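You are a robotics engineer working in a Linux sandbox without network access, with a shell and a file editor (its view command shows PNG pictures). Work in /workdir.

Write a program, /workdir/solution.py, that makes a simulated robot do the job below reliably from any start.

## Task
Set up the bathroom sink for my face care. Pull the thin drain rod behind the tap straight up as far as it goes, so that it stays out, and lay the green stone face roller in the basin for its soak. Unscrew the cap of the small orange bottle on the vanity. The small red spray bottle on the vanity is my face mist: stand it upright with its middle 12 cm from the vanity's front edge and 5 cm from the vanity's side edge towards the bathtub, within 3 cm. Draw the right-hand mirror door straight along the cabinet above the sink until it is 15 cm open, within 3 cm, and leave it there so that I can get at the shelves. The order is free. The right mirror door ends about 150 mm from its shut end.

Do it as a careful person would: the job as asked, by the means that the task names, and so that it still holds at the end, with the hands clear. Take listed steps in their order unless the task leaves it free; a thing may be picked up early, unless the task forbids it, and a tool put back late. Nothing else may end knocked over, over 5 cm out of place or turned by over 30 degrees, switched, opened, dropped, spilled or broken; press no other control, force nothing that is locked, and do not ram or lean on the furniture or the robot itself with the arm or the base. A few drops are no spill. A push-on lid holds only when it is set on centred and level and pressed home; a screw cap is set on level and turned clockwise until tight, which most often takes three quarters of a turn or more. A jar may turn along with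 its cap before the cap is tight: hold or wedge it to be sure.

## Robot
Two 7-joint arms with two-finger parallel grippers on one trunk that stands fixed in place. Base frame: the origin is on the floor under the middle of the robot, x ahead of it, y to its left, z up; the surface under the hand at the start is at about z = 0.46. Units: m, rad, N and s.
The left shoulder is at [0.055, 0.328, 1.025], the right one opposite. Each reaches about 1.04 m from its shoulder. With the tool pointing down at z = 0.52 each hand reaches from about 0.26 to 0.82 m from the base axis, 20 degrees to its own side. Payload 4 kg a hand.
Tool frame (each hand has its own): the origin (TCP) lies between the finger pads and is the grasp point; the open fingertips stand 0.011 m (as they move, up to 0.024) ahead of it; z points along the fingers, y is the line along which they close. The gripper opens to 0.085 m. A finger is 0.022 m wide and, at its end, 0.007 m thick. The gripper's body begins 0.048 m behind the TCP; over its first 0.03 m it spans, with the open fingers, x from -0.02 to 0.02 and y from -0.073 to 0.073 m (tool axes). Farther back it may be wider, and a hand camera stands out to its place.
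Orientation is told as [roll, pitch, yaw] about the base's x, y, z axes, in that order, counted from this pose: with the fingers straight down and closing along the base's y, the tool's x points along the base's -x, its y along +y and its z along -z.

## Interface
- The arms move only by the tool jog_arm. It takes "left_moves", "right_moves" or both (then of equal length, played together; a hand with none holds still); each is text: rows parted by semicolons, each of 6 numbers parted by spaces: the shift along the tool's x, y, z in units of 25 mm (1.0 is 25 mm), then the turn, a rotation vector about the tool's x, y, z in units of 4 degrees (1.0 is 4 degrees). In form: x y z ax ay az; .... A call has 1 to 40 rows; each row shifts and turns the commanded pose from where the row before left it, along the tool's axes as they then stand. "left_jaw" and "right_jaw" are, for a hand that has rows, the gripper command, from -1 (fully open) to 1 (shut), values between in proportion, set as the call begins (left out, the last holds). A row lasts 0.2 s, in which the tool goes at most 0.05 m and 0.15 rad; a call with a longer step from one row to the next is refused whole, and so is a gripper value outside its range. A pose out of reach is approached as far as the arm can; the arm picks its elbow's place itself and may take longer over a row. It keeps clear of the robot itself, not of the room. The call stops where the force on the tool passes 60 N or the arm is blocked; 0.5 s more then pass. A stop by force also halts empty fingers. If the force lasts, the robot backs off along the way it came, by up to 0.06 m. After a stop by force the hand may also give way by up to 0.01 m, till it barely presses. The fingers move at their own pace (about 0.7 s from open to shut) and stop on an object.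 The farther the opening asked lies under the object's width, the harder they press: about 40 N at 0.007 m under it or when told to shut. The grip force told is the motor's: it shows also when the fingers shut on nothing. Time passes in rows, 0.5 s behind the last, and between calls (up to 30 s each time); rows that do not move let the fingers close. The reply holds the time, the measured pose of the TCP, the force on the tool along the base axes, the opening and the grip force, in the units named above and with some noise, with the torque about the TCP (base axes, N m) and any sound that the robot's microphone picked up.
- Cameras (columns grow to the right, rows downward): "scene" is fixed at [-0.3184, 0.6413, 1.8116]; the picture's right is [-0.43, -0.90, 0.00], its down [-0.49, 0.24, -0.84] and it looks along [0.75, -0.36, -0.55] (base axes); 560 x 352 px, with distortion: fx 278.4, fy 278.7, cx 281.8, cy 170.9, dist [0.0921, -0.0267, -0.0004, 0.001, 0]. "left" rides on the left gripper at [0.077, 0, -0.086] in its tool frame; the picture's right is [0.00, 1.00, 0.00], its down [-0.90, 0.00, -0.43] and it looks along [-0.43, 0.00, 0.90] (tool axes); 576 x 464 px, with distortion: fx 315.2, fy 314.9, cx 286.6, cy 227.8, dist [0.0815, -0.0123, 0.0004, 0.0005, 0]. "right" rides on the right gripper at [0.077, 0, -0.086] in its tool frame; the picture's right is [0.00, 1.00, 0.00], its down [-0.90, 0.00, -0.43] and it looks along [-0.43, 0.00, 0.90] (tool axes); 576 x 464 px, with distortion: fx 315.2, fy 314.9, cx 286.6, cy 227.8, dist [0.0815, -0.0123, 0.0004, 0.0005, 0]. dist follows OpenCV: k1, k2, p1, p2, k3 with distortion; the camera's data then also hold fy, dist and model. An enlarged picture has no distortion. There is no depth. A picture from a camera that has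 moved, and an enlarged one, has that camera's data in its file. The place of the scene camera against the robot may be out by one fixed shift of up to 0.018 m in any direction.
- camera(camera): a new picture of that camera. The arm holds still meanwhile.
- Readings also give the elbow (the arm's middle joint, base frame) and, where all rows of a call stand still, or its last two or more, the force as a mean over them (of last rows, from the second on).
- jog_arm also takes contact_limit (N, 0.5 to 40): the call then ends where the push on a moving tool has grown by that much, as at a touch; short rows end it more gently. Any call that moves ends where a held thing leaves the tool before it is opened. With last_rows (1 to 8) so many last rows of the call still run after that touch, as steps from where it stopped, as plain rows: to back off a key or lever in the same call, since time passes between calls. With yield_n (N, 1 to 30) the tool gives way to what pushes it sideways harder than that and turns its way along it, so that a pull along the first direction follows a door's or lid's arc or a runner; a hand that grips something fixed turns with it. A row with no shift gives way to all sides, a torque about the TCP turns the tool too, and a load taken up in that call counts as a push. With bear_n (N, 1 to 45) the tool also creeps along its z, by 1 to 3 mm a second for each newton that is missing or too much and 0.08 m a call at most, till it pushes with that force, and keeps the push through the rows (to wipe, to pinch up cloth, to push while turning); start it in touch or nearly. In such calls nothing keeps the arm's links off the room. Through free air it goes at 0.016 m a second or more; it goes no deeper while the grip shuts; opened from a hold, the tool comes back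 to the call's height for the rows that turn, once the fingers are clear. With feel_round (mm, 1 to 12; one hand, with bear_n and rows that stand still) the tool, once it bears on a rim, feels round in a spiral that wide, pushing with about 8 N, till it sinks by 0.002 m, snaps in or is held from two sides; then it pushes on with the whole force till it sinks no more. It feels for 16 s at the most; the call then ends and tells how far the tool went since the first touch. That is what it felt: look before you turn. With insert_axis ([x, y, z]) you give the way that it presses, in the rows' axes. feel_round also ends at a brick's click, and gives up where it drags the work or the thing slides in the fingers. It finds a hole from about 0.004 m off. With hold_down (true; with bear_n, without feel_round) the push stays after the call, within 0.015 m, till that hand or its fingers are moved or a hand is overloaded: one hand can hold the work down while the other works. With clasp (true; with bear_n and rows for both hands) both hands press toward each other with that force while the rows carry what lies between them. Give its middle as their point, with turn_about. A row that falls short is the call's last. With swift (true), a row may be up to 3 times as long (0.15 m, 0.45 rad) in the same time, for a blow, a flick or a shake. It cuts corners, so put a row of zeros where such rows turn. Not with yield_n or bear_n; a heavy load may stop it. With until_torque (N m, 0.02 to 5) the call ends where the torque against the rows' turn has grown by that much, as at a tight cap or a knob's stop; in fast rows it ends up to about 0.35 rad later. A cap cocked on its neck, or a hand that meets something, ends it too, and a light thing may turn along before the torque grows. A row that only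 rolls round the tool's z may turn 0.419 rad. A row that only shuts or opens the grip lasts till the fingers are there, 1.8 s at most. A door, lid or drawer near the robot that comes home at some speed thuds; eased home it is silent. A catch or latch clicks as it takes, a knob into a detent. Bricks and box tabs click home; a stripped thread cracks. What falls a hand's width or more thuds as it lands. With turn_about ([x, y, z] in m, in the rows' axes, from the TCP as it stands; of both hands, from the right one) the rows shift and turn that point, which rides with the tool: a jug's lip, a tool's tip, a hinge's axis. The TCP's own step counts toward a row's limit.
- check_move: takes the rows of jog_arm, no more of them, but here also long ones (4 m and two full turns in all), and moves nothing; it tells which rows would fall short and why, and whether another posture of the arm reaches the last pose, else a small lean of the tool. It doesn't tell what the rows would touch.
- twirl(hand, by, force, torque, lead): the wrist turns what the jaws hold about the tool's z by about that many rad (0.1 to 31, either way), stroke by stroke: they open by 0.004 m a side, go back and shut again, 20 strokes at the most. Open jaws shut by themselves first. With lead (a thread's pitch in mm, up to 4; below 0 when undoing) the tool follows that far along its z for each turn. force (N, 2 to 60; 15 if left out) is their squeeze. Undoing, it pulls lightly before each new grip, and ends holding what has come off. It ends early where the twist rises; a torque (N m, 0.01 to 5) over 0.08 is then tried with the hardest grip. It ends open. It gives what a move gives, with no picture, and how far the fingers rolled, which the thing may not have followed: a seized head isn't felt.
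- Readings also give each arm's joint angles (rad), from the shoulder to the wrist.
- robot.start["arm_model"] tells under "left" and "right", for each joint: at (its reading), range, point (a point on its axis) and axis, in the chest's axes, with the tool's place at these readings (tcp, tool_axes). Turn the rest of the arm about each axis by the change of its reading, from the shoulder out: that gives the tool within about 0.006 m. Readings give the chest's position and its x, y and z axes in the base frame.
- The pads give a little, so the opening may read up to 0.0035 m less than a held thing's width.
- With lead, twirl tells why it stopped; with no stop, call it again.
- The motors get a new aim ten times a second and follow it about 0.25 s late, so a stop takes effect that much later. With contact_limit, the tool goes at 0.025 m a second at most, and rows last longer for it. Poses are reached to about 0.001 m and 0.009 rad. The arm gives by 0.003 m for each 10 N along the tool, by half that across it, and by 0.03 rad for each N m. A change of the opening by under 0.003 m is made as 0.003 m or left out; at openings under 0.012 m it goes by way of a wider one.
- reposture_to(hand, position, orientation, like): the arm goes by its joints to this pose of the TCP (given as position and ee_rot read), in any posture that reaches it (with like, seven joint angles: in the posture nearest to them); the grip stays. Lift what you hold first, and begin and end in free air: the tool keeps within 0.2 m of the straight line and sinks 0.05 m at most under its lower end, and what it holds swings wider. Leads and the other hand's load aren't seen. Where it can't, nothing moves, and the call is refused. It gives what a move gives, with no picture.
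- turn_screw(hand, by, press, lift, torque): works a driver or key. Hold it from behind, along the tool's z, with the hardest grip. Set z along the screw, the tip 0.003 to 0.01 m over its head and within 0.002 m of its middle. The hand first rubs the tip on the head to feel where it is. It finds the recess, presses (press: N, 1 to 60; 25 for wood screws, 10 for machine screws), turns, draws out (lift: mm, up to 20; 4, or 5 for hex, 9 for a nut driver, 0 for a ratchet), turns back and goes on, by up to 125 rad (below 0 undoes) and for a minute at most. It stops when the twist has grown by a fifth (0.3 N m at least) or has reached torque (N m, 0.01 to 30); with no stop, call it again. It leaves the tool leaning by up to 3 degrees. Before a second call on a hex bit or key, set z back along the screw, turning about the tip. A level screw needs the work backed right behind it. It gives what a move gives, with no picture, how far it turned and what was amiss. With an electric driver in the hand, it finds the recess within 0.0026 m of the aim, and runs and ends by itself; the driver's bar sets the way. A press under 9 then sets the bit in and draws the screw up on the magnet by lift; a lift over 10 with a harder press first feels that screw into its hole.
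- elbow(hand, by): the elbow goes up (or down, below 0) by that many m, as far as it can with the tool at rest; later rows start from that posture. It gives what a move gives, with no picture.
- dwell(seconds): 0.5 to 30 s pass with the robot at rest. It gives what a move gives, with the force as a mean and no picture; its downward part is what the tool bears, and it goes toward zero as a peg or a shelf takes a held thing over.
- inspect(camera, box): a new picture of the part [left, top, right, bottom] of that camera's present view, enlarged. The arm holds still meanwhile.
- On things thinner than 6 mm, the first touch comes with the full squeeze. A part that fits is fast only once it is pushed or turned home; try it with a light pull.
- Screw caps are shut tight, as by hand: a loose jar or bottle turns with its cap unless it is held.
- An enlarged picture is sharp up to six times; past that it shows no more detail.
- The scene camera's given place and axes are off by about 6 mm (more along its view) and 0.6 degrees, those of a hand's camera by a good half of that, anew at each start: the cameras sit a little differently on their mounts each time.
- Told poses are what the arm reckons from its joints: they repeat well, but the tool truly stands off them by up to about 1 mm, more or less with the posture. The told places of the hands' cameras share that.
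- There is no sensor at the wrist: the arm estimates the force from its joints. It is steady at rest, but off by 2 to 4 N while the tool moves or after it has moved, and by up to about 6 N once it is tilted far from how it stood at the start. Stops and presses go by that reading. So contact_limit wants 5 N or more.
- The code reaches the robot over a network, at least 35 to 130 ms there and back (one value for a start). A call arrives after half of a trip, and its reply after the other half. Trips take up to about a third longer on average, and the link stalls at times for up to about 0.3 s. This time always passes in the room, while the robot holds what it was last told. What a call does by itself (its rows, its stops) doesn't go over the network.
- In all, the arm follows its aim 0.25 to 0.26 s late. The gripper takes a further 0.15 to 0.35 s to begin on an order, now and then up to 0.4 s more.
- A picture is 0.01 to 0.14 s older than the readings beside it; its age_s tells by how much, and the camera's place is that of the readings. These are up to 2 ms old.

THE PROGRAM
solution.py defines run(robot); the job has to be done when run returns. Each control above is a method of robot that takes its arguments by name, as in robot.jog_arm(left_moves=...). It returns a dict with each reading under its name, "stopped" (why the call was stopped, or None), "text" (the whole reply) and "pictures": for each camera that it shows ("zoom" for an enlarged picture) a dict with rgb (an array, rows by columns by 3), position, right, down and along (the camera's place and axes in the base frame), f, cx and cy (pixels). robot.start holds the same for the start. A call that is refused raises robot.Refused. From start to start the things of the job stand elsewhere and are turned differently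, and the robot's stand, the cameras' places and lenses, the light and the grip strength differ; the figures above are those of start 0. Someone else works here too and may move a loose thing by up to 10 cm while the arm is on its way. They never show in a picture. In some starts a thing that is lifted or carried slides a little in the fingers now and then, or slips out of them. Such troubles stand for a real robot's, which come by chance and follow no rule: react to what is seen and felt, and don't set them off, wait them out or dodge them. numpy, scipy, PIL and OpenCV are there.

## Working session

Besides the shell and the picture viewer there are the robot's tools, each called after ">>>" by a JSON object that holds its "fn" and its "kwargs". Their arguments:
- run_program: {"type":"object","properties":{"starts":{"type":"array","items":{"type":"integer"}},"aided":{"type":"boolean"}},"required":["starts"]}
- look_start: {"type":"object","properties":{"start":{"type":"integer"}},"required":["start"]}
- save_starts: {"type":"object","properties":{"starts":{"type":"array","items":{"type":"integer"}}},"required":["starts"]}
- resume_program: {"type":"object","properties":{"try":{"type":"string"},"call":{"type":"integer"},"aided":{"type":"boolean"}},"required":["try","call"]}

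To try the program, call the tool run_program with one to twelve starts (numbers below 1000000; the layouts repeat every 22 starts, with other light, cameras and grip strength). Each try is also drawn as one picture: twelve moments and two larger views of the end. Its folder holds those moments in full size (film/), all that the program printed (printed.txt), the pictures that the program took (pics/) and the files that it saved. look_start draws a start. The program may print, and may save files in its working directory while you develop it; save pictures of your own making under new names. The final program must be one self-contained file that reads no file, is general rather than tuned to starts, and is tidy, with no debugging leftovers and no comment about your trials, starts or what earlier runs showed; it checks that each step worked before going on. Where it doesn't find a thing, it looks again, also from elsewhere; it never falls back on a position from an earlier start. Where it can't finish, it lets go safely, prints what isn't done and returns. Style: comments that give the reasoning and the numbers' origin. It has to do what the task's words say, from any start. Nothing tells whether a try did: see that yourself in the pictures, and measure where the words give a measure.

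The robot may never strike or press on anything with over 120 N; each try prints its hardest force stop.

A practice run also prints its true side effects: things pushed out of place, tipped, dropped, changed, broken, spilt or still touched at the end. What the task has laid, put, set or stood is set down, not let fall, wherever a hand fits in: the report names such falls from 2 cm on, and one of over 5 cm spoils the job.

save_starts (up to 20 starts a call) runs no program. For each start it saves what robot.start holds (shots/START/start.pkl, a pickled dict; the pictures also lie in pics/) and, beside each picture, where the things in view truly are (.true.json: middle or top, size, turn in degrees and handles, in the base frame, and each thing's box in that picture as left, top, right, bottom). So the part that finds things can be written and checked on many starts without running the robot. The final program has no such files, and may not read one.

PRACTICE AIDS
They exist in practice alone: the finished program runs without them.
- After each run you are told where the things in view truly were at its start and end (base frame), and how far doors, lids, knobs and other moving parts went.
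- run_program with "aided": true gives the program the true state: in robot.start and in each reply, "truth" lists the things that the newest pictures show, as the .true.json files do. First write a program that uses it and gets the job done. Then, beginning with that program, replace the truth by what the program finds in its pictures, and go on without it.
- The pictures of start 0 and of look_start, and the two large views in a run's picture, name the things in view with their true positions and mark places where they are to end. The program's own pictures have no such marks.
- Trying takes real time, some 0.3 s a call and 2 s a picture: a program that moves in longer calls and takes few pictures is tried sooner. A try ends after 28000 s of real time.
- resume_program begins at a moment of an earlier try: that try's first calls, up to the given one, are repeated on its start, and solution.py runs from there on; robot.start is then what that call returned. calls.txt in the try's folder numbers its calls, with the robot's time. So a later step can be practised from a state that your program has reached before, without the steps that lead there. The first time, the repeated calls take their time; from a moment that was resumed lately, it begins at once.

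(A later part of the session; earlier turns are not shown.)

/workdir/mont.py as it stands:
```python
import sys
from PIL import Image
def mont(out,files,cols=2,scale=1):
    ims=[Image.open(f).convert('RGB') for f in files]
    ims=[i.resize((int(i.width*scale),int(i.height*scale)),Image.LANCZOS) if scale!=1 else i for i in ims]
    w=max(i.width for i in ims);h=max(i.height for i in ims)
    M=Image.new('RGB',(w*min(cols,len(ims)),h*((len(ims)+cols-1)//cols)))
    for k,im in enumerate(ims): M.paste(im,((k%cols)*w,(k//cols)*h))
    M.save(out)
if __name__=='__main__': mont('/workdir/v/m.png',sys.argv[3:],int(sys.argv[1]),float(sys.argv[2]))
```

>>> {"fn": "run_program", "kwargs": {"starts": [88,89,90,91,92,93,94,95,101,102,105,108]}}

```text
start 88: the program ran to its end; ended at 344 s after 221 calls; force stops 0; side effects: none; picture: runs/039_start88/film.png
truly, at the start (base frame, m): pop-up drain rod middle [0.746, 0.445, 0.879], slid to -0.0 (shut 0.0, open 0.02); jade face roller middle [0.375, 0.263, 0.838], turned 77.0 degrees; bathroom sink top [0.545, 0.432, 0.706], turned 0.0 degrees; right mirror door middle [0.707, 0.369, 1.505], slid to 0.0 (shut 0.0, open 0.27); travel shower gel middle [0.5, 0.155, 0.869], turned 23.0 degrees; face mist bottle middle [0.596, 0.715, 0.87], turned -70.0 degrees; vanity far corner top [0.42, 0.705, 0.829], turned 0.0 degrees; hair dryer switch middle [0.627, -0.343, 1.021], slid to 0.0 (shut 0.0, open 0.018); travel shower gel cap middle [0.5, 0.155, 0.907], turned 23.0 degrees; hand sanitizer bottle middle [0.649, -0.352, 1.283], turned -80.0 degrees; air freshener can middle [0.626, -0.268, 1.305], turned -89.0 degrees; hair dryer middle [0.638, -0.386, 1.005], turned -90.0 degrees; body lotion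 bottle middle [0.647, -0.441, 1.293], turned -80.0 degrees; mousse can middle [0.627, -0.201, 1.3], turned -101.0 degrees; foot balm tube middle [0.624, -0.539, 1.282], turned -77.0 degrees; hand sanitizer pump middle [0.642, -0.354, 1.378], slid to -0.0 (shut 0.0, open 0.014)
truly, at the end (base frame, m): pop-up drain rod middle [0.746, 0.445, 0.899], slid to 0.02 (shut 0.0, open 0.02); jade face roller middle [0.527, 0.43, 0.718], turned 91.0 degrees; bathroom sink top [0.545, 0.432, 0.706], turned 0.0 degrees; right mirror door middle [0.707, 0.517, 1.505], slid to 0.1483 (shut 0.0, open 0.27); travel shower gel middle [0.5, 0.155, 0.869], turned 22.0 degrees; face mist bottle middle [0.426, 0.705, 0.87], turned -70.0 degrees; vanity far corner top [0.42, 0.705, 0.829], turned 0.0 degrees; hair dryer switch middle [0.627, -0.343, 1.021], slid to 0.0 (shut 0.0, open 0.018); hand sanitizer bottle middle [0.649, -0.352, 1.283], turned -80.0 degrees; air freshener can middle [0.626, -0.268, 1.305], turned -89.0 degrees; hair dryer middle [0.638, -0.386, 1.005], turned -90.0 degrees; travel shampoo middle [0.757, 0.348, 1.365], turned -99.0 degrees; body lotion bottle middle [0.647, -0.441, 1.293], turned -80.0 degrees; mousse can middle [0.627, -0.201, 1.3], turned -101.0 degrees; beard wash pump middle [0.733, 0.275, 0.997], slid to -0.0 (shut 0.0, open 0.014); foot balm tube middle [0.624, -0.539, 1.282], turned -77.0 degrees
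truly, parts that move: pop-up drain rod slides from 0 (shut) to 20 (open) mm: -0 at the start, -0 to 20 on the way, 20 at the end; right mirror door slides from 0 (shut) to 270 (open) mm: 0 at the start, 0 to 148.3 on the way, 148.3 at the end; hair dryer switch slides from 0 (shut) to 18 (open) mm: 0 at the start, 0 to 0 on the way, 0 at the end; hand sanitizer pump slides from 0 (shut) to 14 (open) mm: -0 at the start, -0 to -0 on the way, -0 at the end; water spray trigger turns from 0 (shut) to 22 (open) degrees: -0 at the start, -0 to -0 on the way, -0 at the end; beard wash pump slides from 0 (shut) to 14 (open) mm: -0 at the start, -0 to -0 on the way, -0 at the end; hand soap pump slides from 0 (shut) to 14 (open) mm: -0 at the start, -0 to -0 on the way, -0 at the end; body lotion pump slides from 0 (shut) to 14 (open) mm: -0 at the start, -0 to -0 on the way, -0 at the end
All is done.

start 89: the program ran to its end; ended at 845 s after 580 calls; force stops 0; side effects: none; picture: runs/039_start89/film.png
truly, at the start (base frame, m): pop-up drain rod middle [0.849, 0.489, 0.879], slid to -0.0 (shut 0.0, open 0.02); jade face roller middle [0.738, 0.083, 0.838], turned 135.0 degrees; bathroom sink top [0.716, 0.337, 0.706], turned 45.0 degrees; right mirror door middle [0.875, 0.407, 1.505], slid to 0.0 (shut 0.0, open 0.27); travel shower gel middle [0.866, 0.117, 0.869], turned 96.0 degrees; face mist bottle middle [0.552, 0.573, 0.87], turned -25.0 degrees; vanity far corner top [0.435, 0.442, 0.829], turned 45.0 degrees; hand soap pump middle [0.627, 0.561, 0.997], slid to -0.0 (shut 0.0, open 0.014); face mist spray button middle [0.552, 0.573, 0.919], slid to -0.0 (shut 0.0, open 0.005); body lotion pump middle [0.623, 0.646, 1.047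], slid to -0.0 (shut 0.0, open 0.014); hand soap bottle middle [0.626, 0.57, 0.899], turned 5.0 degrees
truly, at the end (base frame, m): pop-up drain rod middle [0.849, 0.489, 0.899], slid to 0.02 (shut 0.0, open 0.02); jade face roller middle [0.702, 0.326, 0.718], turned 135.0 degrees; bathroom sink top [0.716, 0.337, 0.706], turned 45.0 degrees; right mirror door middle [0.77, 0.512, 1.505], slid to 0.1488 (shut 0.0, open 0.27); travel shower gel middle [0.869, 0.117, 0.869], turned 98.0 degrees; face mist bottle middle [0.441, 0.448, 0.87], turned 3.0 degrees; vanity far corner top [0.435, 0.442, 0.829], turned 45.0 degrees; travel hair mask middle [0.856, 0.499, 1.365], turned -34.0 degrees; hand soap pump middle [0.627, 0.561, 0.997], slid to -0.0 (shut 0.0, open 0.014); travel sun lotion middle [0.894, 0.463, 1.365], turned -37.0 degrees; travel shampoo middle [0.926, 0.427, 1.365], turned -54.0 degrees; travel hair mask cap middle [0.856, 0.499, 1.403], turned -34.0 degrees; travel sun lotion cap middle [0.894, 0.463, 1.403], turned -37.0 degrees; travel shampoo cap middle [0.926, 0.427, 1.403], turned -54.0 degrees; beard wash pump middle [0.96, 0.36, 0.997], slid to -0.0 (shut 0.0, open 0.014); travel shower gel cap middle [0.64, 0.151, 0.837], turned 124.0 degrees
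truly, parts that move: pop-up drain rod slides from 0 (shut) to 20 (open) mm: -0 at the start, -0 to 20 on the way, 20 at the end; right mirror door slides from 0 (shut) to 270 (open) mm: 0 at the start, 0 to 148.8 on the way, 148.8 at the end; hand soap pump slides from 0 (shut) to 14 (open) mm: -0 at the start, -0 to -0 on the way, -0 at the end; face mist spray button slides from 0 (shut) to 5 (open) mm: -0 at the start, -0 to -0 on the way, -0 at the end; body lotion pump slides from 0 (shut) to 14 (open) mm: -0 at the start, -0 to -0 on the way, -0 at the end; beard wash pump slides from 0 (shut) to 14 (open) mm: -0 at the start, -0 to -0 on the way, -0 at the end; water spray trigger turns from 0 (shut) to 22 (open) degrees: -0 at the start, -0 to -0 on the way, -0 at the end; cold sink handle turns from 0 (shut) to 70 (open) degrees: 0 at the start, 0 to 0 on the way, 0 at the end
All is done.

start 90: the program ran to its end; ended at 346 s after 222 calls; force stops 0; side effects: none; picture: runs/039_start90/film.png
truly, at the start (base frame, m): pop-up drain rod middle [0.746, 0.445, 0.879], slid to -0.0 (shut 0.0, open 0.02); jade face roller middle [0.381, 0.261, 0.838], turned -80.0 degrees; bathroom sink top [0.545, 0.432, 0.706], turned 0.0 degrees; right mirror door middle [0.707, 0.369, 1.505], slid to 0.0 (shut 0.0, open 0.27); travel shower gel middle [0.463, 0.16, 0.869], turned -40.0 degrees; face mist bottle middle [0.596, 0.715, 0.87], turned -70.0 degrees; vanity far corner top [0.42, 0.705, 0.829], turned 0.0 degrees; hair dryer switch middle [0.627, -0.343, 1.021], slid to 0.0 (shut 0.0, open 0.018); travel shower gel cap middle [0.463, 0.16, 0.907], turned -40.0 degrees; air freshener can middle [0.626, -0.268, 1.305], turned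 -89.0 degrees; hair dryer middle [0.638, -0.386, 1.005], turned -90.0 degrees; body lotion bottle middle [0.647, -0.441, 1.293], turned -80.0 degrees; mousse can middle [0.627, -0.201, 1.3], turned -101.0 degrees; foot balm tube middle [0.624, -0.539, 1.282], turned -77.0 degrees; fuchsia lipstick cap middle [0.635, -0.1, 1.02], turned 0.0 degrees; spray starch can middle [0.694, -0.265, 1.31], turned -92.0 degrees
truly, at the end (base frame, m): pop-up drain rod middle [0.746, 0.445, 0.899], slid to 0.02 (shut 0.0, open 0.02); jade face roller middle [0.528, 0.431, 0.718], turned -90.0 degrees; bathroom sink top [0.545, 0.432, 0.706], turned 0.0 degrees; right mirror door middle [0.707, 0.521, 1.505], slid to 0.1517 (shut 0.0, open 0.27); travel shower gel middle [0.463, 0.158, 0.869], turned -39.0 degrees; face mist bottle middle [0.428, 0.707, 0.87], turned -70.0 degrees; vanity far corner top [0.42, 0.705, 0.829], turned 0.0 degrees; hair dryer switch middle [0.627, -0.343, 1.021], slid to 0.0 (shut 0.0, open 0.018); air freshener can middle [0.626, -0.268, 1.305], turned -89.0 degrees; hair dryer middle [0.638, -0.386, 1.005], turned -90.0 degrees; body lotion bottle middle [0.647, -0.441, 1.293], turned -80.0 degrees; mousse can middle [0.627, -0.201, 1.3], turned -101.0 degrees; foot balm tube middle [0.624, -0.539, 1.282], turned -77.0 degrees; beard wash pump middle [0.733, 0.275, 0.997], slid to -0.0 (shut 0.0, open 0.014); hand soap pump middle [0.64, 0.653, 0.997], slid to -0.0 (shut 0.0, open 0.014); hair dryer plug middle [0.795, 0.245, 1.156], turned -90.0 degrees
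truly, parts that move: pop-up drain rod slides from 0 (shut) to 20 (open) mm: -0 at the start, -0 to 20 on the way, 20 at the end; right mirror door slides from 0 (shut) to 270 (open) mm: 0 at the start, 0 to 151.7 on the way, 151.7 at the end; hair dryer switch slides from 0 (shut) to 18 (open) mm: 0 at the start, 0 to 0 on the way, 0 at the end; water spray trigger turns from 0 (shut) to 22 (open) degrees: -0 at the start, -0 to -0 on the way, -0 at the end; beard wash pump slides from 0 (shut) to 14 (open) mm: -0 at the start, -0 to -0 on the way, -0 at the end; hand soap pump slides from 0 (shut) to 14 (open) mm: -0 at the start, -0 to -0 on the way, -0 at the end; body lotion pump slides from 0 (shut) to 14 (open) mm: -0 at the start, -0 to -0 on the way, -0 at the end; face mist spray button slides from 0 (shut) to 5 (open) mm: -0 at the start, -0 to -0 on the way, -0 at the end
All is done.

start 91: the program ran to its end; ended at 341 s after 214 calls; force stops 0; side effects: none; picture: runs/039_start91/film.png
truly, at the start (base frame, m): pop-up drain rod middle [0.796, 0.445, 0.879], slid to -0.0 (shut 0.0, open 0.02); jade face roller middle [0.43, 0.237, 0.838], turned 90.0 degrees; bathroom sink top [0.595, 0.432, 0.706], turned 0.0 degrees; right mirror door middle [0.757, 0.369, 1.505], slid to 0.0 (shut 0.0, open 0.27); travel shower gel middle [0.5, 0.16, 0.869], turned 90.0 degrees; face mist bottle middle [0.646, 0.715, 0.87], turned -70.0 degrees; vanity far corner top [0.47, 0.705, 0.829], turned 0.0 degrees; travel shower gel cap middle [0.5, 0.16, 0.907], turned 90.0 degrees; air freshener can middle [0.676, -0.268, 1.305], turned -89.0 degrees; hand sanitizer bottle middle [0.699, -0.352, 1.283], turned -80.0 degrees; mousse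 can middle [0.677, -0.201, 1.3], turned -101.0 degrees; hair dryer middle [0.688, -0.386, 1.005], turned -90.0 degrees; body lotion bottle middle [0.697, -0.441, 1.293], turned -80.0 degrees; foot balm tube middle [0.674, -0.539, 1.282], turned -77.0 degrees; hand sanitizer pump middle [0.692, -0.354, 1.378], slid to -0.0 (shut 0.0, open 0.014); fuchsia lipstick cap middle [0.685, -0.1, 1.02], turned 0.0 degrees
truly, at the end (base frame, m): pop-up drain rod middle [0.796, 0.445, 0.899], slid to 0.02 (shut 0.0, open 0.02); jade face roller middle [0.575, 0.432, 0.718], turned 90.0 degrees; bathroom sink top [0.595, 0.432, 0.706], turned 0.0 degrees; right mirror door middle [0.757, 0.519, 1.505], slid to 0.1502 (shut 0.0, open 0.27); travel shower gel middle [0.5, 0.16, 0.869], turned 90.0 degrees; face mist bottle middle [0.484, 0.705, 0.87], turned -70.0 degrees; vanity far corner top [0.47, 0.705, 0.829], turned 0.0 degrees; travel shampoo middle [0.807, 0.348, 1.365], turned -99.0 degrees; air freshener can middle [0.676, -0.268, 1.305], turned -89.0 degrees; hand sanitizer bottle middle [0.699, -0.352, 1.283], turned -80.0 degrees; hand soap pump middle [0.69, 0.653, 0.997], slid to -0.0 (shut 0.0, open 0.014); beard wash pump middle [0.783, 0.275, 0.997], slid to -0.0 (shut 0.0, open 0.014); travel shampoo cap middle [0.807, 0.348, 1.403], turned -99.0 degrees; mousse can middle [0.677, -0.201, 1.3], turned -101.0 degrees; hair dryer middle [0.688, -0.386, 1.005], turned -90.0 degrees; body lotion bottle middle [0.697, -0.441, 1.293], turned -80.0 degrees
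truly, parts that move: pop-up drain rod slides from 0 (shut) to 20 (open) mm: -0 at the start, -0 to 20 on the way, 20 at the end; right mirror door slides from 0 (shut) to 270 (open) mm: 0 at the start, 0 to 150.2 on the way, 150.2 at the end; hand sanitizer pump slides from 0 (shut) to 14 (open) mm: -0 at the start, -0 to -0 on the way, -0 at the end; water spray trigger turns from 0 (shut) to 22 (open) degrees: -0 at the start, -0 to -0 on the way, -0 at the end; beard wash pump slides from 0 (shut) to 14 (open) mm: -0 at the start, -0 to -0 on the way, -0 at the end; hand soap pump slides from 0 (shut) to 14 (open) mm: -0 at the start, -0 to -0 on the way, -0 at the end; cold sink handle turns from 0 (shut) to 70 (open) degrees: 0 at the start, 0 to 0 on the way, 0 at the end; body lotion pump slides from 0 (shut) to 14 (open) mm: -0 at the start, -0 to -0 on the way, -0 at the end
All is done.

start 92: the program ran to its end; ended at 375 s after 248 calls; force stops 0; side effects: none; picture: runs/039_start92/film.png
truly, at the start (base frame, m): pop-up drain rod middle [0.701, -0.637, 0.879], slid to -0.0 (shut 0.0, open 0.02); jade face roller middle [0.295, -0.525, 0.838], turned 45.0 degrees; bathroom sink top [0.549, -0.504, 0.706], turned -45.0 degrees; right mirror door middle [0.619, -0.663, 1.505], slid to 0.0 (shut 0.0, open 0.27); travel shower gel middle [0.304, -0.602, 0.869], turned -145.0 degrees; face mist bottle middle [0.786, -0.34, 0.87], turned -115.0 degrees; vanity far corner top [0.654, -0.223, 0.829], turned -45.0 degrees; travel shower gel cap middle [0.304, -0.602, 0.907], turned -145.0 degrees; coil hair tie middle [0.26, -0.889, 0.974], turned 35.0 degrees; perfume bottle middle [0.301, -0.916, 1.247], turned -135.0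 degrees; fuchsia lipstick cap middle [0.237, -0.944, 1.02], turned -45.0 degrees; hair dryer cord middle [0.29, -0.896, 0.927]; curling iron switch middle [0.323, -0.807, 0.866], slid to 0.0 (shut 0.0, open 0.012); glass ring dish middle [0.311, -0.94, 0.985], turned -45.0 degrees; water spray trigger middle [0.466, -0.769, 0.96], turned to -0.0 degrees (shut 0.0, open 22.0); mousse can middle [0.16, -1.01, 1.3], turned -146.0 degrees
truly, at the end (base frame, m): pop-up drain rod middle [0.701, -0.637, 0.899], slid to 0.02 (shut 0.0, open 0.02); jade face roller middle [0.54, -0.489, 0.718], turned 44.0 degrees; bathroom sink top [0.549, -0.504, 0.706], turned -45.0 degrees; right mirror door middle [0.724, -0.558, 1.505], slid to 0.1482 (shut 0.0, open 0.27); travel shower gel middle [0.304, -0.604, 0.869], turned -142.0 degrees; face mist bottle middle [0.657, -0.227, 0.87], turned -116.0 degrees; vanity far corner top [0.654, -0.223, 0.829], turned -45.0 degrees; hand soap pump middle [0.773, -0.415, 0.997], slid to -0.0 (shut 0.0, open 0.014); beard wash pump middle [0.572, -0.748, 0.997], slid to -0.0 (shut 0.0, open 0.014); hair dryer plug middle [0.594, -0.813, 1.156], turned -135.0 degrees; face mist spray button middle [0.657, -0.227, 0.919], slid to -0.0 (shut 0.0, open 0.005); water spray trigger middle [0.466, -0.769, 0.96], turned to -0.0 degrees (shut 0.0, open 22.0); cold sink handle middle [0.634, -0.657, 0.888], turned to 0.0 degrees (shut 0.0, open 70.0); curling iron plug middle [0.596, -0.815, 1.07], turned -135.0 degrees; body lotion pump middle [0.859, -0.411, 1.047], slid to -0.0 (shut 0.0, open 0.014); hot sink handle middle [0.721, -0.571, 0.888], turned to 0.0 degrees (shut 0.0, open 70.0)
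truly, parts that move: pop-up drain rod slides from 0 (shut) to 20 (open) mm: -0 at the start, -0 to 20 on the way, 20 at the end; right mirror door slides from 0 (shut) to 270 (open) mm: 0 at the start, 0 to 148.2 on the way, 148.2 at the end; curling iron switch slides from 0 (shut) to 12 (open) mm: 0 at the start, 0 to 0 on the way, 0 at the end; water spray trigger turns from 0 (shut) to 22 (open) degrees: -0 at the start, -0 to -0 on the way, -0 at the end; beard wash pump slides from 0 (shut) to 14 (open) mm: -0 at the start, -0 to -0 on the way, -0 at the end; cold sink handle turns from 0 (shut) to 70 (open) degrees: 0 at the start, 0 to 0 on the way, 0 at the end; hand soap pump slides from 0 (shut) to 14 (open) mm: -0 at the start, -0 to -0 on the way, -0 at the end; body lotion pump slides from 0 (shut) to 14 (open) mm: -0 at the start, -0 to -0 on the way, -0 at the end
All is done.

start 93: the program ran to its end; ended at 444 s after 296 calls; force stops 0; side effects: none; picture: runs/039_start93/film.png
truly, at the start (base frame, m): pop-up drain rod middle [0.779, 0.559, 0.879], slid to -0.0 (shut 0.0, open 0.02); jade face roller middle [0.621, 0.168, 0.838], turned 113.0 degrees; bathroom sink top [0.646, 0.408, 0.706], turned 45.0 degrees; right mirror door middle [0.805, 0.478, 1.505], slid to 0.0 (shut 0.0, open 0.27); travel shower gel middle [0.822, 0.174, 0.869], turned -24.0 degrees; face mist bottle middle [0.482, 0.644, 0.87], turned -25.0 degrees; vanity far corner top [0.364, 0.513, 0.829], turned 45.0 degrees; hand soap pump middle [0.557, 0.631, 0.997], slid to -0.0 (shut 0.0, open 0.014); face mist spray button middle [0.482, 0.644, 0.919], slid to -0.0 (shut 0.0, open 0.005); hand soap bottle middle [0.556, 0.641, 0.899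], turned 5.0 degrees; body lotion pump middle [0.553, 0.717, 1.047], slid to -0.0 (shut 0.0, open 0.014)
truly, at the end (base frame, m): pop-up drain rod middle [0.779, 0.559, 0.899], slid to 0.02 (shut 0.0, open 0.02); jade face roller middle [0.635, 0.395, 0.718], turned 135.0 degrees; bathroom sink top [0.646, 0.408, 0.706], turned 45.0 degrees; right mirror door middle [0.7, 0.583, 1.505], slid to 0.1481 (shut 0.0, open 0.27); travel shower gel middle [0.829, 0.163, 0.869], turned -29.0 degrees; face mist bottle middle [0.373, 0.519, 0.87], turned -25.0 degrees; vanity far corner top [0.364, 0.513, 0.829], turned 45.0 degrees; travel sun lotion middle [0.823, 0.534, 1.365], turned -37.0 degrees; hand soap pump middle [0.557, 0.631, 0.997], slid to -0.0 (shut 0.0, open 0.014); travel shampoo middle [0.855, 0.498, 1.365], turned -54.0 degrees; travel sun lotion cap middle [0.823, 0.534, 1.403], turned -37.0 degrees; travel shampoo cap middle [0.855, 0.498, 1.403], turned -54.0 degrees; beard wash pump middle [0.889, 0.43, 0.997], slid to -0.0 (shut 0.0, open 0.014); hair dryer plug middle [0.954, 0.452, 1.156], turned -45.0 degrees; face mist spray button middle [0.373, 0.519, 0.919], slid to -0.0 (shut 0.0, open 0.005); travel shower gel cap middle [0.592, 0.179, 0.837], turned 32.0 degrees
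truly, parts that move: pop-up drain rod slides from 0 (shut) to 20 (open) mm: -0 at the start, -0 to 20 on the way, 20 at the end; right mirror door slides from 0 (shut) to 270 (open) mm: 0 at the start, 0 to 148.1 on the way, 148.1 at the end; hand soap pump slides from 0 (shut) to 14 (open) mm: -0 at the start, -0 to -0 on the way, -0 at the end; face mist spray button slides from 0 (shut) to 5 (open) mm: -0 at the start, -0 to -0 on the way, -0 at the end; body lotion pump slides from 0 (shut) to 14 (open) mm: -0 at the start, -0 to -0 on the way, -0 at the end; beard wash pump slides from 0 (shut) to 14 (open) mm: -0 at the start, -0 to -0 on the way, -0 at the end; cold sink handle turns from 0 (shut) to 70 (open) degrees: 0 at the start, 0 to 0 on the way, 0 at the end; water spray trigger turns from 0 (shut) to 22 (open) degrees: -0 at the start, -0 to -0 on the way, -0 at the end
Trouble with the orange bottle: nothing bears it where it should be set down.
All is done.

start 94: the program ran to its end; ended at 398 s after 269 calls; force stops 0; side effects: none; picture: runs/039_start94/film.png
truly, at the start (base frame, m): pop-up drain rod middle [0.708, 0.63, 0.879], slid to -0.0 (shut 0.0, open 0.02); jade face roller middle [0.596, 0.224, 0.838], turned 135.0 degrees; bathroom sink top [0.575, 0.479, 0.706], turned 45.0 degrees; right mirror door middle [0.734, 0.549, 1.505], slid to 0.0 (shut 0.0, open 0.27); travel shower gel middle [0.677, 0.25, 0.869], turned -77.0 degrees; face mist bottle middle [0.411, 0.715, 0.87], turned -25.0 degrees; vanity far corner top [0.293, 0.583, 0.829], turned 45.0 degrees; shower curtain middle [0.269, 0.918, 1.027], its own corners [[0.141, 0.832, 0.2], [0.402, 1.036, 0.193], [0.341, 1.069, 1.85], [0.17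, 0.898, 1.85]], 4% lying open; face mist spray button middle [0.411, 0.715, 0.919], slid to -0.0 (shut 0.0, open 0.005); hand soap pump middle [0.486, 0.702, 0.997], slid to -0.0 (shut 0.0, open 0.014); body lotion pump middle [0.482, 0.788, 1.047], slid to -0.0 (shut 0.0, open 0.014); hand soap bottle middle [0.485, 0.711, 0.899], turned 5.0 degrees; body lotion bottle middle [0.486, 0.793, 0.924], turned -40.0 degrees
truly, at the end (base frame, m): pop-up drain rod middle [0.708, 0.63, 0.899], slid to 0.02 (shut 0.0, open 0.02); jade face roller middle [0.566, 0.464, 0.718], turned 136.0 degrees; bathroom sink top [0.575, 0.479, 0.706], turned 45.0 degrees; right mirror door middle [0.626, 0.656, 1.505], slid to 0.1519 (shut 0.0, open 0.27); travel shower gel middle [0.677, 0.248, 0.869], turned -66.0 degrees; face mist bottle middle [0.299, 0.589, 0.87], turned -55.0 degrees; vanity far corner top [0.293, 0.583, 0.829], turned 45.0 degrees; travel sun lotion middle [0.753, 0.604, 1.365], turned -37.0 degrees; travel hair mask middle [0.715, 0.641, 1.365], turned -34.0 degrees; travel shampoo middle [0.784, 0.569, 1.365], turned -54.0 degrees; hand soap pump middle [0.486, 0.702, 0.997], slid to -0.0 (shut 0.0, open 0.014); travel sun lotion cap middle [0.753, 0.604, 1.403], turned -37.0 degrees; travel hair mask cap middle [0.715, 0.641, 1.403], turned -34.0 degrees; beard wash pump middle [0.819, 0.501, 0.997], slid to -0.0 (shut 0.0, open 0.014); hair dryer plug middle [0.884, 0.523, 1.156], turned -45.0 degrees; water spray trigger middle [0.84, 0.395, 0.96], turned to -0.0 degrees (shut 0.0, open 22.0)
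truly, parts that move: pop-up drain rod slides from 0 (shut) to 20 (open) mm: -0 at the start, -0 to 20 on the way, 20 at the end; right mirror door slides from 0 (shut) to 270 (open) mm: 0 at the start, 0 to 151.9 on the way, 151.9 at the end; face mist spray button slides from 0 (shut) to 5 (open) mm: -0 at the start, -0 to -0 on the way, -0 at the end; hand soap pump slides from 0 (shut) to 14 (open) mm: -0 at the start, -0 to -0 on the way, -0 at the end; body lotion pump slides from 0 (shut) to 14 (open) mm: -0 at the start, -0 to -0 on the way, -0 at the end; hot sink handle turns from 0 (shut) to 70 (open) degrees: 0 at the start, 0 to 0 on the way, 0 at the end; cold sink handle turns from 0 (shut) to 70 (open) degrees: 0 at the start, 0 to 0 on the way, 0 at the end; beard wash pump slides from 0 (shut) to 14 (open) mm: -0 at the start, -0 to -0 on the way, -0 at the end
All is done.

start 95: the program ran to its end; ended at 404 s after 267 calls; force stops 0; side effects: none; picture: runs/039_start95/film.png
truly, at the start (base frame, m): pop-up drain rod middle [0.849, 0.489, 0.879], slid to -0.0 (shut 0.0, open 0.02); jade face roller middle [0.714, 0.093, 0.838], turned -15.0 degrees; bathroom sink top [0.716, 0.337, 0.706], turned 45.0 degrees; right mirror door middle [0.875, 0.407, 1.505], slid to 0.0 (shut 0.0, open 0.27); travel shower gel middle [0.897, 0.092, 0.869], turned 110.0 degrees; face mist bottle middle [0.552, 0.573, 0.87], turned -25.0 degrees; vanity far corner top [0.435, 0.442, 0.829], turned 45.0 degrees; hand soap pump middle [0.627, 0.561, 0.997], slid to -0.0 (shut 0.0, open 0.014); face mist spray button middle [0.552, 0.573, 0.919], slid to -0.0 (shut 0.0, open 0.005); body lotion pump middle [0.623, 0.646, 1.047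], slid to -0.0 (shut 0.0, open 0.014); hand soap bottle middle [0.626, 0.57, 0.899], turned 5.0 degrees
truly, at the end (base frame, m): pop-up drain rod middle [0.849, 0.489, 0.899], slid to 0.02 (shut 0.0, open 0.02); jade face roller middle [0.706, 0.324, 0.718], turned -45.0 degrees; bathroom sink top [0.716, 0.337, 0.706], turned 45.0 degrees; right mirror door middle [0.769, 0.513, 1.505], slid to 0.1499 (shut 0.0, open 0.27); travel shower gel middle [0.894, 0.092, 0.869], turned 127.0 degrees; face mist bottle middle [0.441, 0.447, 0.87], turned 5.0 degrees; vanity far corner top [0.435, 0.442, 0.829], turned 45.0 degrees; travel sun lotion middle [0.894, 0.463, 1.365], turned -37.0 degrees; hand soap pump middle [0.627, 0.561, 0.997], slid to -0.0 (shut 0.0, open 0.014); travel shampoo middle [0.926, 0.427, 1.365], turned -54.0 degrees; travel sun lotion cap middle [0.894, 0.463, 1.403], turned -37.0 degrees; travel shampoo cap middle [0.926, 0.427, 1.403], turned -54.0 degrees; beard wash pump middle [0.96, 0.36, 0.997], slid to -0.0 (shut 0.0, open 0.014); travel shower gel cap middle [0.645, 0.149, 0.837], turned -112.0 degrees; hair dryer plug middle [1.025, 0.382, 1.156], turned -45.0 degrees; face mist spray button middle [0.441, 0.447, 0.919], slid to -0.0 (shut 0.0, open 0.005)
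truly, parts that move: pop-up drain rod slides from 0 (shut) to 20 (open) mm: -0 at the start, -0 to 20 on the way, 20 at the end; right mirror door slides from 0 (shut) to 270 (open) mm: 0 at the start, 0 to 149.9 on the way, 149.9 at the end; hand soap pump slides from 0 (shut) to 14 (open) mm: -0 at the start, -0 to -0 on the way, -0 at the end; face mist spray button slides from 0 (shut) to 5 (open) mm: -0 at the start, -0 to -0 on the way, -0 at the end; body lotion pump slides from 0 (shut) to 14 (open) mm: -0 at the start, -0 to -0 on the way, -0 at the end; beard wash pump slides from 0 (shut) to 14 (open) mm: -0 at the start, -0 to -0 on the way, -0 at the end; water spray trigger turns from 0 (shut) to 22 (open) degrees: -0 at the start, -0 to -0 on the way, -0 at the end; cold sink handle turns from 0 (shut) to 70 (open) degrees: 0 at the start, 0 to 0 on the way, 0 at the end
All is done.

start 101: the program ran to its end; ended at 386 s after 238 calls; force stops 0; side effects: none; picture: runs/039_start101/film.png
truly, at the start (base frame, m): pop-up drain rod middle [0.796, 0.445, 0.879], slid to -0.0 (shut 0.0, open 0.02); jade face roller middle [0.43, 0.237, 0.838], turned 90.0 degrees; bathroom sink top [0.595, 0.432, 0.706], turned 0.0 degrees; right mirror door middle [0.757, 0.369, 1.505], slid to 0.0 (shut 0.0, open 0.27); travel shower gel middle [0.374, 0.134, 0.869], turned -162.0 degrees; face mist bottle middle [0.646, 0.715, 0.87], turned -70.0 degrees; vanity far corner top [0.47, 0.705, 0.829], turned 0.0 degrees; travel shower gel cap middle [0.374, 0.134, 0.907], turned -162.0 degrees; hair dryer middle [0.688, -0.386, 1.005], turned -90.0 degrees; water spray trigger middle [0.723, 0.185, 0.96], turned to -0.0 degrees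 (shut 0.0, open 22.0); beard wash pump middle [0.783, 0.275, 0.997], slid to -0.0 (shut 0.0, open 0.014)
truly, at the end (base frame, m): pop-up drain rod middle [0.796, 0.445, 0.899], slid to 0.02 (shut 0.0, open 0.02); jade face roller middle [0.577, 0.429, 0.718], turned 90.0 degrees; bathroom sink top [0.595, 0.432, 0.706], turned 0.0 degrees; right mirror door middle [0.757, 0.517, 1.505], slid to 0.1483 (shut 0.0, open 0.27); travel shower gel middle [0.373, 0.134, 0.869], turned -163.0 degrees; face mist bottle middle [0.476, 0.703, 0.87], turned -70.0 degrees; vanity far corner top [0.47, 0.705, 0.829], turned 0.0 degrees; hand soap pump middle [0.69, 0.653, 0.997], slid to -0.0 (shut 0.0, open 0.014); travel baby wash middle [0.809, 0.559, 1.365], turned -98.0 degrees; hair dryer middle [0.688, -0.386, 1.005], turned -90.0 degrees; face mist spray button middle [0.476, 0.703, 0.919], slid to -0.0 (shut 0.0, open 0.005); travel baby wash cap middle [0.809, 0.559, 1.403], turned -98.0 degrees; beard wash pump middle [0.783, 0.275, 0.997], slid to -0.0 (shut 0.0, open 0.014); body lotion pump middle [0.748, 0.716, 1.047], slid to -0.0 (shut 0.0, open 0.014); hair dryer plug middle [0.845, 0.245, 1.156], turned -90.0 degrees; hot sink handle middle [0.763, 0.506, 0.888], turned to 0.0 degrees (shut 0.0, open 70.0)
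truly, parts that move: pop-up drain rod slides from 0 (shut) to 20 (open) mm: -0 at the start, -0 to 20 on the way, 20 at the end; right mirror door slides from 0 (shut) to 270 (open) mm: 0 at the start, 0 to 148.3 on the way, 148.3 at the end; water spray trigger turns from 0 (shut) to 22 (open) degrees: -0 at the start, -0 to -0 on the way, -0 at the end; beard wash pump slides from 0 (shut) to 14 (open) mm: -0 at the start, -0 to -0 on the way, -0 at the end; cold sink handle turns from 0 (shut) to 70 (open) degrees: 0 at the start, 0 to 0 on the way, 0 at the end; curling iron switch slides from 0 (shut) to 12 (open) mm: 0 at the start, 0 to 0 on the way, 0 at the end; hand soap pump slides from 0 (shut) to 14 (open) mm: -0 at the start, -0 to -0 on the way, -0 at the end; hot sink handle turns from 0 (shut) to 70 (open) degrees: 0 at the start, 0 to 0 on the way, 0 at the end
All is done.

start 102: the program ran to its end; ended at 26 s after 14 calls; force stops 0; side effects: faucet rod was not taken as far as it goes; picture: runs/039_start102/film.png
truly, at the start (base frame, m): jade face roller middle [0.145, -0.641, 0.838], turned 4.0 degrees; bathroom sink top [0.408, -0.646, 0.706], turned -45.0 degrees; right mirror door middle [0.478, -0.805, 1.505], slid to 0.0 (shut 0.0, open 0.27); travel shower gel middle [0.199, -0.796, 0.869], turned -31.0 degrees; face mist bottle middle [0.644, -0.482, 0.87], turned -115.0 degrees; vanity far corner top [0.513, -0.364, 0.829], turned -45.0 degrees; hand soap pump middle [0.631, -0.557, 0.997], slid to -0.0 (shut 0.0, open 0.014); face mist spray button middle [0.644, -0.482, 0.919], slid to -0.0 (shut 0.0, open 0.005); body lotion pump middle [0.717, -0.553, 1.047], slid to -0.0 (shut 0.0, open 0.014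); hand soap bottle middle [0.641, -0.556, 0.899], turned -85.0 degrees
truly, at the end (base frame, m): pop-up drain rod middle [0.559, -0.779, 0.879], slid to -0.0 (shut 0.0, open 0.02); jade face roller middle [0.145, -0.641, 0.838], turned 4.0 degrees; bathroom sink top [0.408, -0.646, 0.706], turned -45.0 degrees; right mirror door middle [0.478, -0.805, 1.505], slid to 0.0 (shut 0.0, open 0.27); travel shower gel middle [0.199, -0.796, 0.869], turned -31.0 degrees; face mist bottle middle [0.644, -0.482, 0.87], turned -115.0 degrees; vanity far corner top [0.513, -0.364, 0.829], turned -45.0 degrees; hand soap pump middle [0.631, -0.557, 0.997], slid to -0.0 (shut 0.0, open 0.014)
truly, parts that move: right mirror door slides from 0 (shut) to 270 (open) mm: 0 at the start, 0 to 0 on the way, 0 at the end; hand soap pump slides from 0 (shut) to 14 (open) mm: -0 at the start, -0 to -0 on the way, -0 at the end; face mist spray button slides from 0 (shut) to 5 (open) mm: -0 at the start, -0 to -0 on the way, -0 at the end; body lotion pump slides from 0 (shut) to 14 (open) mm: -0 at the start, -0 to -0 on the way, -0 at the end; pop-up drain rod slides from 0 (shut) to 20 (open) mm: -0 at the start, -0 to -0 on the way, -0 at the end
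Trouble with finding the vanity: no clear posture reaches it.
Trouble with finding the vanity: no clear posture reaches it.
Trouble with finding the vanity: no clear posture reaches it.
Nothing is done: the vanity wasn't found.

start 105: the program ran to its end; ended at 340 s after 214 calls; force stops 0; side effects: none; picture: runs/039_start105/film.png
truly, at the start (base frame, m): pop-up drain rod middle [0.796, 0.445, 0.879], slid to -0.0 (shut 0.0, open 0.02); jade face roller middle [0.398, 0.294, 0.838], turned -44.0 degrees; bathroom sink top [0.595, 0.432, 0.706], turned 0.0 degrees; right mirror door middle [0.757, 0.369, 1.505], slid to 0.0 (shut 0.0, open 0.27); travel shower gel middle [0.535, 0.136, 0.869], turned -9.0 degrees; face mist bottle middle [0.646, 0.715, 0.87], turned -70.0 degrees; vanity far corner top [0.47, 0.705, 0.829], turned 0.0 degrees; travel shower gel cap middle [0.535, 0.136, 0.907], turned -9.0 degrees; air freshener can middle [0.676, -0.268, 1.305], turned -89.0 degrees; hand sanitizer bottle middle [0.699, -0.352, 1.283], turned -80.0 degrees; mousse can middle [0.677, -0.201, 1.3], turned -101.0 degrees; hair dryer middle [0.688, -0.386, 1.005], turned -90.0 degrees; body lotion bottle middle [0.697, -0.441, 1.293], turned -80.0 degrees; foot balm tube middle [0.674, -0.539, 1.282], turned -77.0 degrees; hand sanitizer pump middle [0.692, -0.354, 1.378], slid to -0.0 (shut 0.0, open 0.014); water spray trigger middle [0.723, 0.185, 0.96], turned to -0.0 degrees (shut 0.0, open 22.0)
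truly, at the end (base frame, m): pop-up drain rod middle [0.796, 0.445, 0.899], slid to 0.02 (shut 0.0, open 0.02); jade face roller middle [0.576, 0.428, 0.718], turned -90.0 degrees; bathroom sink top [0.595, 0.432, 0.706], turned 0.0 degrees; right mirror door middle [0.757, 0.519, 1.505], slid to 0.1499 (shut 0.0, open 0.27); travel shower gel middle [0.535, 0.135, 0.869], turned -8.0 degrees; face mist bottle middle [0.474, 0.704, 0.87], turned -70.0 degrees; vanity far corner top [0.47, 0.705, 0.829], turned 0.0 degrees; beard wash pump middle [0.783, 0.275, 0.997], slid to -0.0 (shut 0.0, open 0.014); air freshener can middle [0.676, -0.268, 1.305], turned -89.0 degrees; hand sanitizer bottle middle [0.699, -0.352, 1.283], turned -80.0 degrees; hair dryer plug middle [0.845, 0.245, 1.156], turned -90.0 degrees; hand soap pump middle [0.69, 0.653, 0.997], slid to -0.0 (shut 0.0, open 0.014); mousse can middle [0.677, -0.201, 1.3], turned -101.0 degrees; hair dryer middle [0.688, -0.386, 1.005], turned -90.0 degrees; body lotion bottle middle [0.697, -0.441, 1.293], turned -80.0 degrees; water spray trigger middle [0.723, 0.185, 0.96], turned to -0.0 degrees (shut 0.0, open 22.0)
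truly, parts that move: pop-up drain rod slides from 0 (shut) to 20 (open) mm: -0 at the start, -0 to 20 on the way, 20 at the end; right mirror door slides from 0 (shut) to 270 (open) mm: 0 at the start, 0 to 149.9 on the way, 149.9 at the end; hand sanitizer pump slides from 0 (shut) to 14 (open) mm: -0 at the start, -0 to -0 on the way, -0 at the end; water spray trigger turns from 0 (shut) to 22 (open) degrees: -0 at the start, -0 to -0 on the way, -0 at the end; beard wash pump slides from 0 (shut) to 14 (open) mm: -0 at the start, -0 to -0 on the way, -0 at the end; hand soap pump slides from 0 (shut) to 14 (open) mm: -0 at the start, -0 to -0 on the way, -0 at the end; body lotion pump slides from 0 (shut) to 14 (open) mm: -0 at the start, -0 to -0 on the way, -0 at the end; face mist spray button slides from 0 (shut) to 5 (open) mm: -0 at the start, -0 to -0 on the way, -0 at the end
All is done.

start 108: the program ran to its end; ended at 26 s after 13 calls; force stops 0; side effects: faucet rod was not taken as far as it goes; picture: runs/039_start108/film.png
truly, at the start (base frame, m): pop-up drain rod middle [0.746, 0.495, 0.879], slid to -0.0 (shut 0.0, open 0.02); jade face roller middle [0.38, 0.326, 0.838], turned -93.0 degrees; bathroom sink top [0.545, 0.482, 0.706], turned 0.0 degrees; right mirror door middle [0.707, 0.419, 1.505], slid to 0.0 (shut 0.0, open 0.27); travel shower gel middle [0.467, 0.21, 0.869], turned -2.0 degrees; face mist bottle middle [0.596, 0.765, 0.87], turned -70.0 degrees; vanity far corner top [0.42, 0.755, 0.829], turned 0.0 degrees; travel shower gel cap middle [0.467, 0.21, 0.907], turned -2.0 degrees; hair dryer switch middle [0.627, -0.293, 1.021], slid to 0.0 (shut 0.0, open 0.018); hand sanitizer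 bottle middle [0.649, -0.302, 1.283], turned -80.0 degrees; body lotion bottle middle [0.647, -0.391, 1.293], turned -80.0 degrees; hair dryer middle [0.638, -0.336, 1.005], turned -90.0 degrees; air freshener can middle [0.626, -0.218, 1.305], turned -89.0 degrees; mousse can middle [0.627, -0.151, 1.3], turned -101.0 degrees; water spray trigger middle [0.673, 0.235, 0.96], turned to -0.0 degrees (shut 0.0, open 22.0); hand sanitizer pump middle [0.642, -0.304, 1.378], slid to -0.0 (shut 0.0, open 0.014)
truly, at the end (base frame, m): pop-up drain rod middle [0.746, 0.495, 0.879], slid to -0.0 (shut 0.0, open 0.02); jade face roller middle [0.38, 0.326, 0.838], turned -93.0 degrees; bathroom sink top [0.545, 0.482, 0.706], turned 0.0 degrees; right mirror door middle [0.707, 0.419, 1.505], slid to 0.0 (shut 0.0, open 0.27); travel shower gel middle [0.467, 0.21, 0.869], turned -2.0 degrees; face mist bottle middle [0.596, 0.765, 0.87], turned -70.0 degrees; vanity far corner top [0.42, 0.755, 0.829], turned 0.0 degrees; hand sanitizer bottle middle [0.649, -0.302, 1.283], turned -80.0 degrees; body lotion bottle middle [0.647, -0.391, 1.293], turned -80.0 degrees; air freshener can middle [0.626, -0.218, 1.305], turned -89.0 degrees; hand sanitizer pump middle [0.642, -0.304, 1.378], slid to -0.0 (shut 0.0, open 0.014); air freshener spray button middle [0.626, -0.218, 1.407], slid to -0.0 (shut 0.0, open 0.003); mousse can middle [0.627, -0.151, 1.3], turned -101.0 degrees; mousse spray button middle [0.627, -0.151, 1.397], slid to -0.0 (shut 0.0, open 0.003); spray starch can middle [0.694, -0.215, 1.31], turned -92.0 degrees; foot balm tube middle [0.686, -0.49, 1.282], turned -82.0 degrees
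truly, parts that move: pop-up drain rod slides from 0 (shut) to 20 (open) mm: -0 at the start, -0 to -0 on the way, -0 at the end; right mirror door slides from 0 (shut) to 270 (open) mm: 0 at the start, 0 to 0 on the way, 0 at the end; hair dryer switch slides from 0 (shut) to 18 (open) mm: 0 at the start, 0 to 0 on the way, 0 at the end; water spray trigger turns from 0 (shut) to 22 (open) degrees: -0 at the start, -0 to -0 on the way, -0 at the end; hand sanitizer pump slides from 0 (shut) to 14 (open) mm: -0 at the start, -0 to -0 on the way, -0 at the end; air freshener spray button slides from 0 (shut) to 3 (open) mm: -0 at the start, -0 to -0 on the way, -0 at the end; mousse spray button slides from 0 (shut) to 3 (open) mm: -0 at the start, -0 to -0 on the way, -0 at the end
Trouble with finding the vanity: no clear posture reaches it.
Trouble with finding the vanity: no clear posture reaches it.
Trouble with finding the vanity: no clear posture reaches it.
Nothing is done: the vanity wasn't found.
```

```bash
cd /workdir; for s in 102 108; do cat runs/039_start$s/log.txt | cut -c1-200; cat runs/039_start$s/calls.txt | tr '\n' ';'; echo; done; grep -E "^rim|^  turned" runs/039_start89/log.txt | cut -c1-100; grep -B4 -A4 Trouble runs/039_start93/log.txt | cut -c1-150; wc -l v/bg.txt; grep '!!' v/bg.txt | cut -c1-420; python mont.py 4 0.55 runs/039_start102/pics/0*[1-9]_*.png runs/039_start108/pics/0*[1-9]_*.png; ls runs/039_start10[28]/pics/*.png
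```

```text
elbow left [ 1.562 -0.22   1.333  1.623  0.213  1.571  2.904] [0.3412]
elbow right [ 1.559 -0.218  1.33   1.623  0.211  1.573  2.904] [0.3376]
Trouble with finding the vanity: no clear posture reaches it.
Trouble with finding the vanity: no clear posture reaches it.
Trouble with finding the vanity: no clear posture reaches it.
Nothing is done: the vanity wasn't found.
1 1.9 s elbow;2 4.2 s elbow;3 5.4 s jog_arm;4 8.1 s jog_arm;5 8.9 s jog_arm;6 11.5 s jog_arm;7 12.7 s jog_arm;8 15.3 s jog_arm;9 16.1 s jog_arm;10 18.8 s jog_arm;11 20.0 s jog_arm;12 22.6 s jog_arm;13 23.5 s jog_arm;14 26.1 s jog_arm;
elbow right [-1.854 -0.152 -1.587  1.569 -0.152  1.569 -2.876] [0.2772]
Trouble with finding the vanity: no clear posture reaches it.
Trouble with finding the vanity: no clear posture reaches it.
Trouble with finding the vanity: no clear posture reaches it.
Nothing is done: the vanity wasn't found.
1 1.5 s elbow;2 2.6 s jog_arm;3 5.2 s jog_arm;4 5.9 s jog_arm;5 8.5 s jog_arm;6 9.6 s jog_arm;7 12.2 s jog_arm;8 12.9 s jog_arm;9 15.5 s jog_arm;10 16.6 s jog_arm;11 21.1 s jog_arm;12 21.9 s jog_arm;13 25.8 s jog_arm;
rim 0.007 0.0227 [-0.2011 -0.1298  0.9358] [-0.5628  1.5567  0.7   ]
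  turned 0.0227 [-0.1985 -0.1277  0.9226] [ 0.2299  9.687  20.7   ] []
rim 0.008 0.0224 [-0.2014 -0.1293  0.9368] [-0.1419 -0.2826  0.5   ]
  turned 0.0227 [-0.1983 -0.1272  0.9228] [-0.8316  9.1939 24.2   ] []
rim 0.01 0.0224 [-0.2028 -0.1315  0.9381] [0.0039 2.1213 0.1   ]
  turned 0.0227 [-0.1993 -0.1294  0.9227] [-1.2525 11.0332 20.3   ] []
rim 0.01 0.0224 [-0.2028 -0.1306  0.9393] [0.2839 0.5652 0.    ]
  turned 0.0227 [-0.2025 -0.1322  0.9235] [-2.2568  3.2568  9.2   ] []
rim 0.01 0.0224 [-0.202  -0.1306  0.9384] [-0.774  2.052 -0.2  ]
  turned 0.0227 [-0.2018 -0.1313  0.9235] [-1.2665  3.3964  9.7   ] []
rim 0.011 0.0227 [-0.2017 -0.131   0.9388] [-1.0571  1.9111  0.1   ]
  turned 0.0227 [-0.1996 -0.1291  0.9225] [-0.1209 11.1725 20.7   ] []
rim 0.011 0.0224 [-0.2024 -0.1304  0.94  ] [0.7076 0.2815 0.2   ]
  turned 0.0227 [-0.2011 -0.1306  0.9246] [0.0742 1.9091 9.5   ] []
rim 0.011 0.0224 [-0.2028 -0.1301  0.94  ] [ 0.2115 -0.3539  0.    ]
  turned 0.0216 [-0.2013 -0.1298  0.9346] [-0.4896  2.9    10.3   ] []
   seen gel [-0.1956 -0.1811  0.829 ]
   seen gel [-0.1964 -0.184   0.829 ]
take gel bottle left 0.032 [ 1.6284 -1.9074  1.    ] [-0.1644 -0.6197 -0.7674] [ 0.1991  0.7411 -0.6412]
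set down False [ 0.0002 -0.0006  0.0053] [-0.0003  0.2828  4.7   ] 0.032
Trouble with the orange bottle: nothing bears it where it should be set down.
   seen gel [-0.045  -0.3018  0.829 ]
   seen mist [-0.116   0.2741  0.829 ]
All is done.
66 v/bg.txt
6 mist@0.08,0.31 gel@-0.11,-0.20 roller@-0.17,-0.22 (1s) knob:l-0/62 knob:l-0/62 (1s) door's:l0/4 (1s) roller:l90/75 (1s) !!place_mist:no clear posture reaches it@place_mist>carry_bottle>reach_for>travel !!place_mist:no clear posture reaches it@place_mist>carry_bottle>reach_for>travel (4s) gel:r-30/14 cap:l-48/90 (8s) travel 19
9 mist@0.10,0.31 gel@-0.13,-0.30 roller@-0.18,-0.27 (1s) knob:l-0/62 knob:l-0/62 (1s) door's:l-0/4 (1s) roller:l-90/75 (2s) !!place_mist:no clear posture reaches it@place_mist>carry_bottle>reach_for>travel !!place_mist:no clear posture reaches it@place_mist>carry_bottle>reach_for>travel (3s) gel:l-105/50 gel:r30/14 cap:l-63/90 gel:l-0/50 (11s) travel 23
15 mist@0.08,0.30 gel@-0.03,-0.28 roller@-0.19,-0.25 (1s) knob:l-0/62 knob:l-0/62 (1s) door's:l-0/4 (1s) roller:l-54/75 (2s) !!place_mist:no clear posture reaches it@place_mist>carry_bottle>reach_for>travel !!place_mist:no clear posture reaches it@place_mist>carry_bottle>reach_for>travel (3s) gel:l-45/50 gel:r-45/14 cap:l-31/90 gel:l-30/50 (11s) travel 21
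3 mist@0.08,0.31 gel@-0.04,-0.23 roller@-0.12,-0.20 (1s) knob:l0/62 knob:l-0/62 (1s) door's:l0/-4 (1s) roller:l-45/90 (3s) !!place_mist:no clear posture reaches it@place_mist>carry_bottle>reach_for>travel !!place_mist:no clear posture reaches it@place_mist>carry_bottle>reach_for>travel (2s) gel:r0/14 cap:l12/90 (8s) travel 20
runs/039_start102/pics/000_left.png
runs/039_start102/pics/000_right.png
runs/039_start102/pics/000_scene.png
runs/039_start108/pics/000_left.png
runs/039_start108/pics/000_right.png
runs/039_start108/pics/000_scene.pngTraceback (most recent call last):
  File "/workdir/mont.py", line 10, in <module>
    if __name__=='__main__': mont('/workdir/v/m.png',sys.argv[3:],int(sys.argv[1]),float(sys.argv[2]))
                             ~~~~^^^^^^^^^^^^^^^^^^^^^^^^^^^^^^^^^^^^^^^^^^^^^^^^^^^^^^^^^^^^^^^^^^^^^
  File "/workdir/mont.py", line 4, in mont
    ims=[Image.open(f).convert('RGB') for f in files]
         ~~~~~~~~~~^^^
    fp = builtins.open(filename, "rb")
FileNotFoundError: [Errno 2] No such file or directory: 'runs/039_start102/pics/0*[1-9]_*.png'
```

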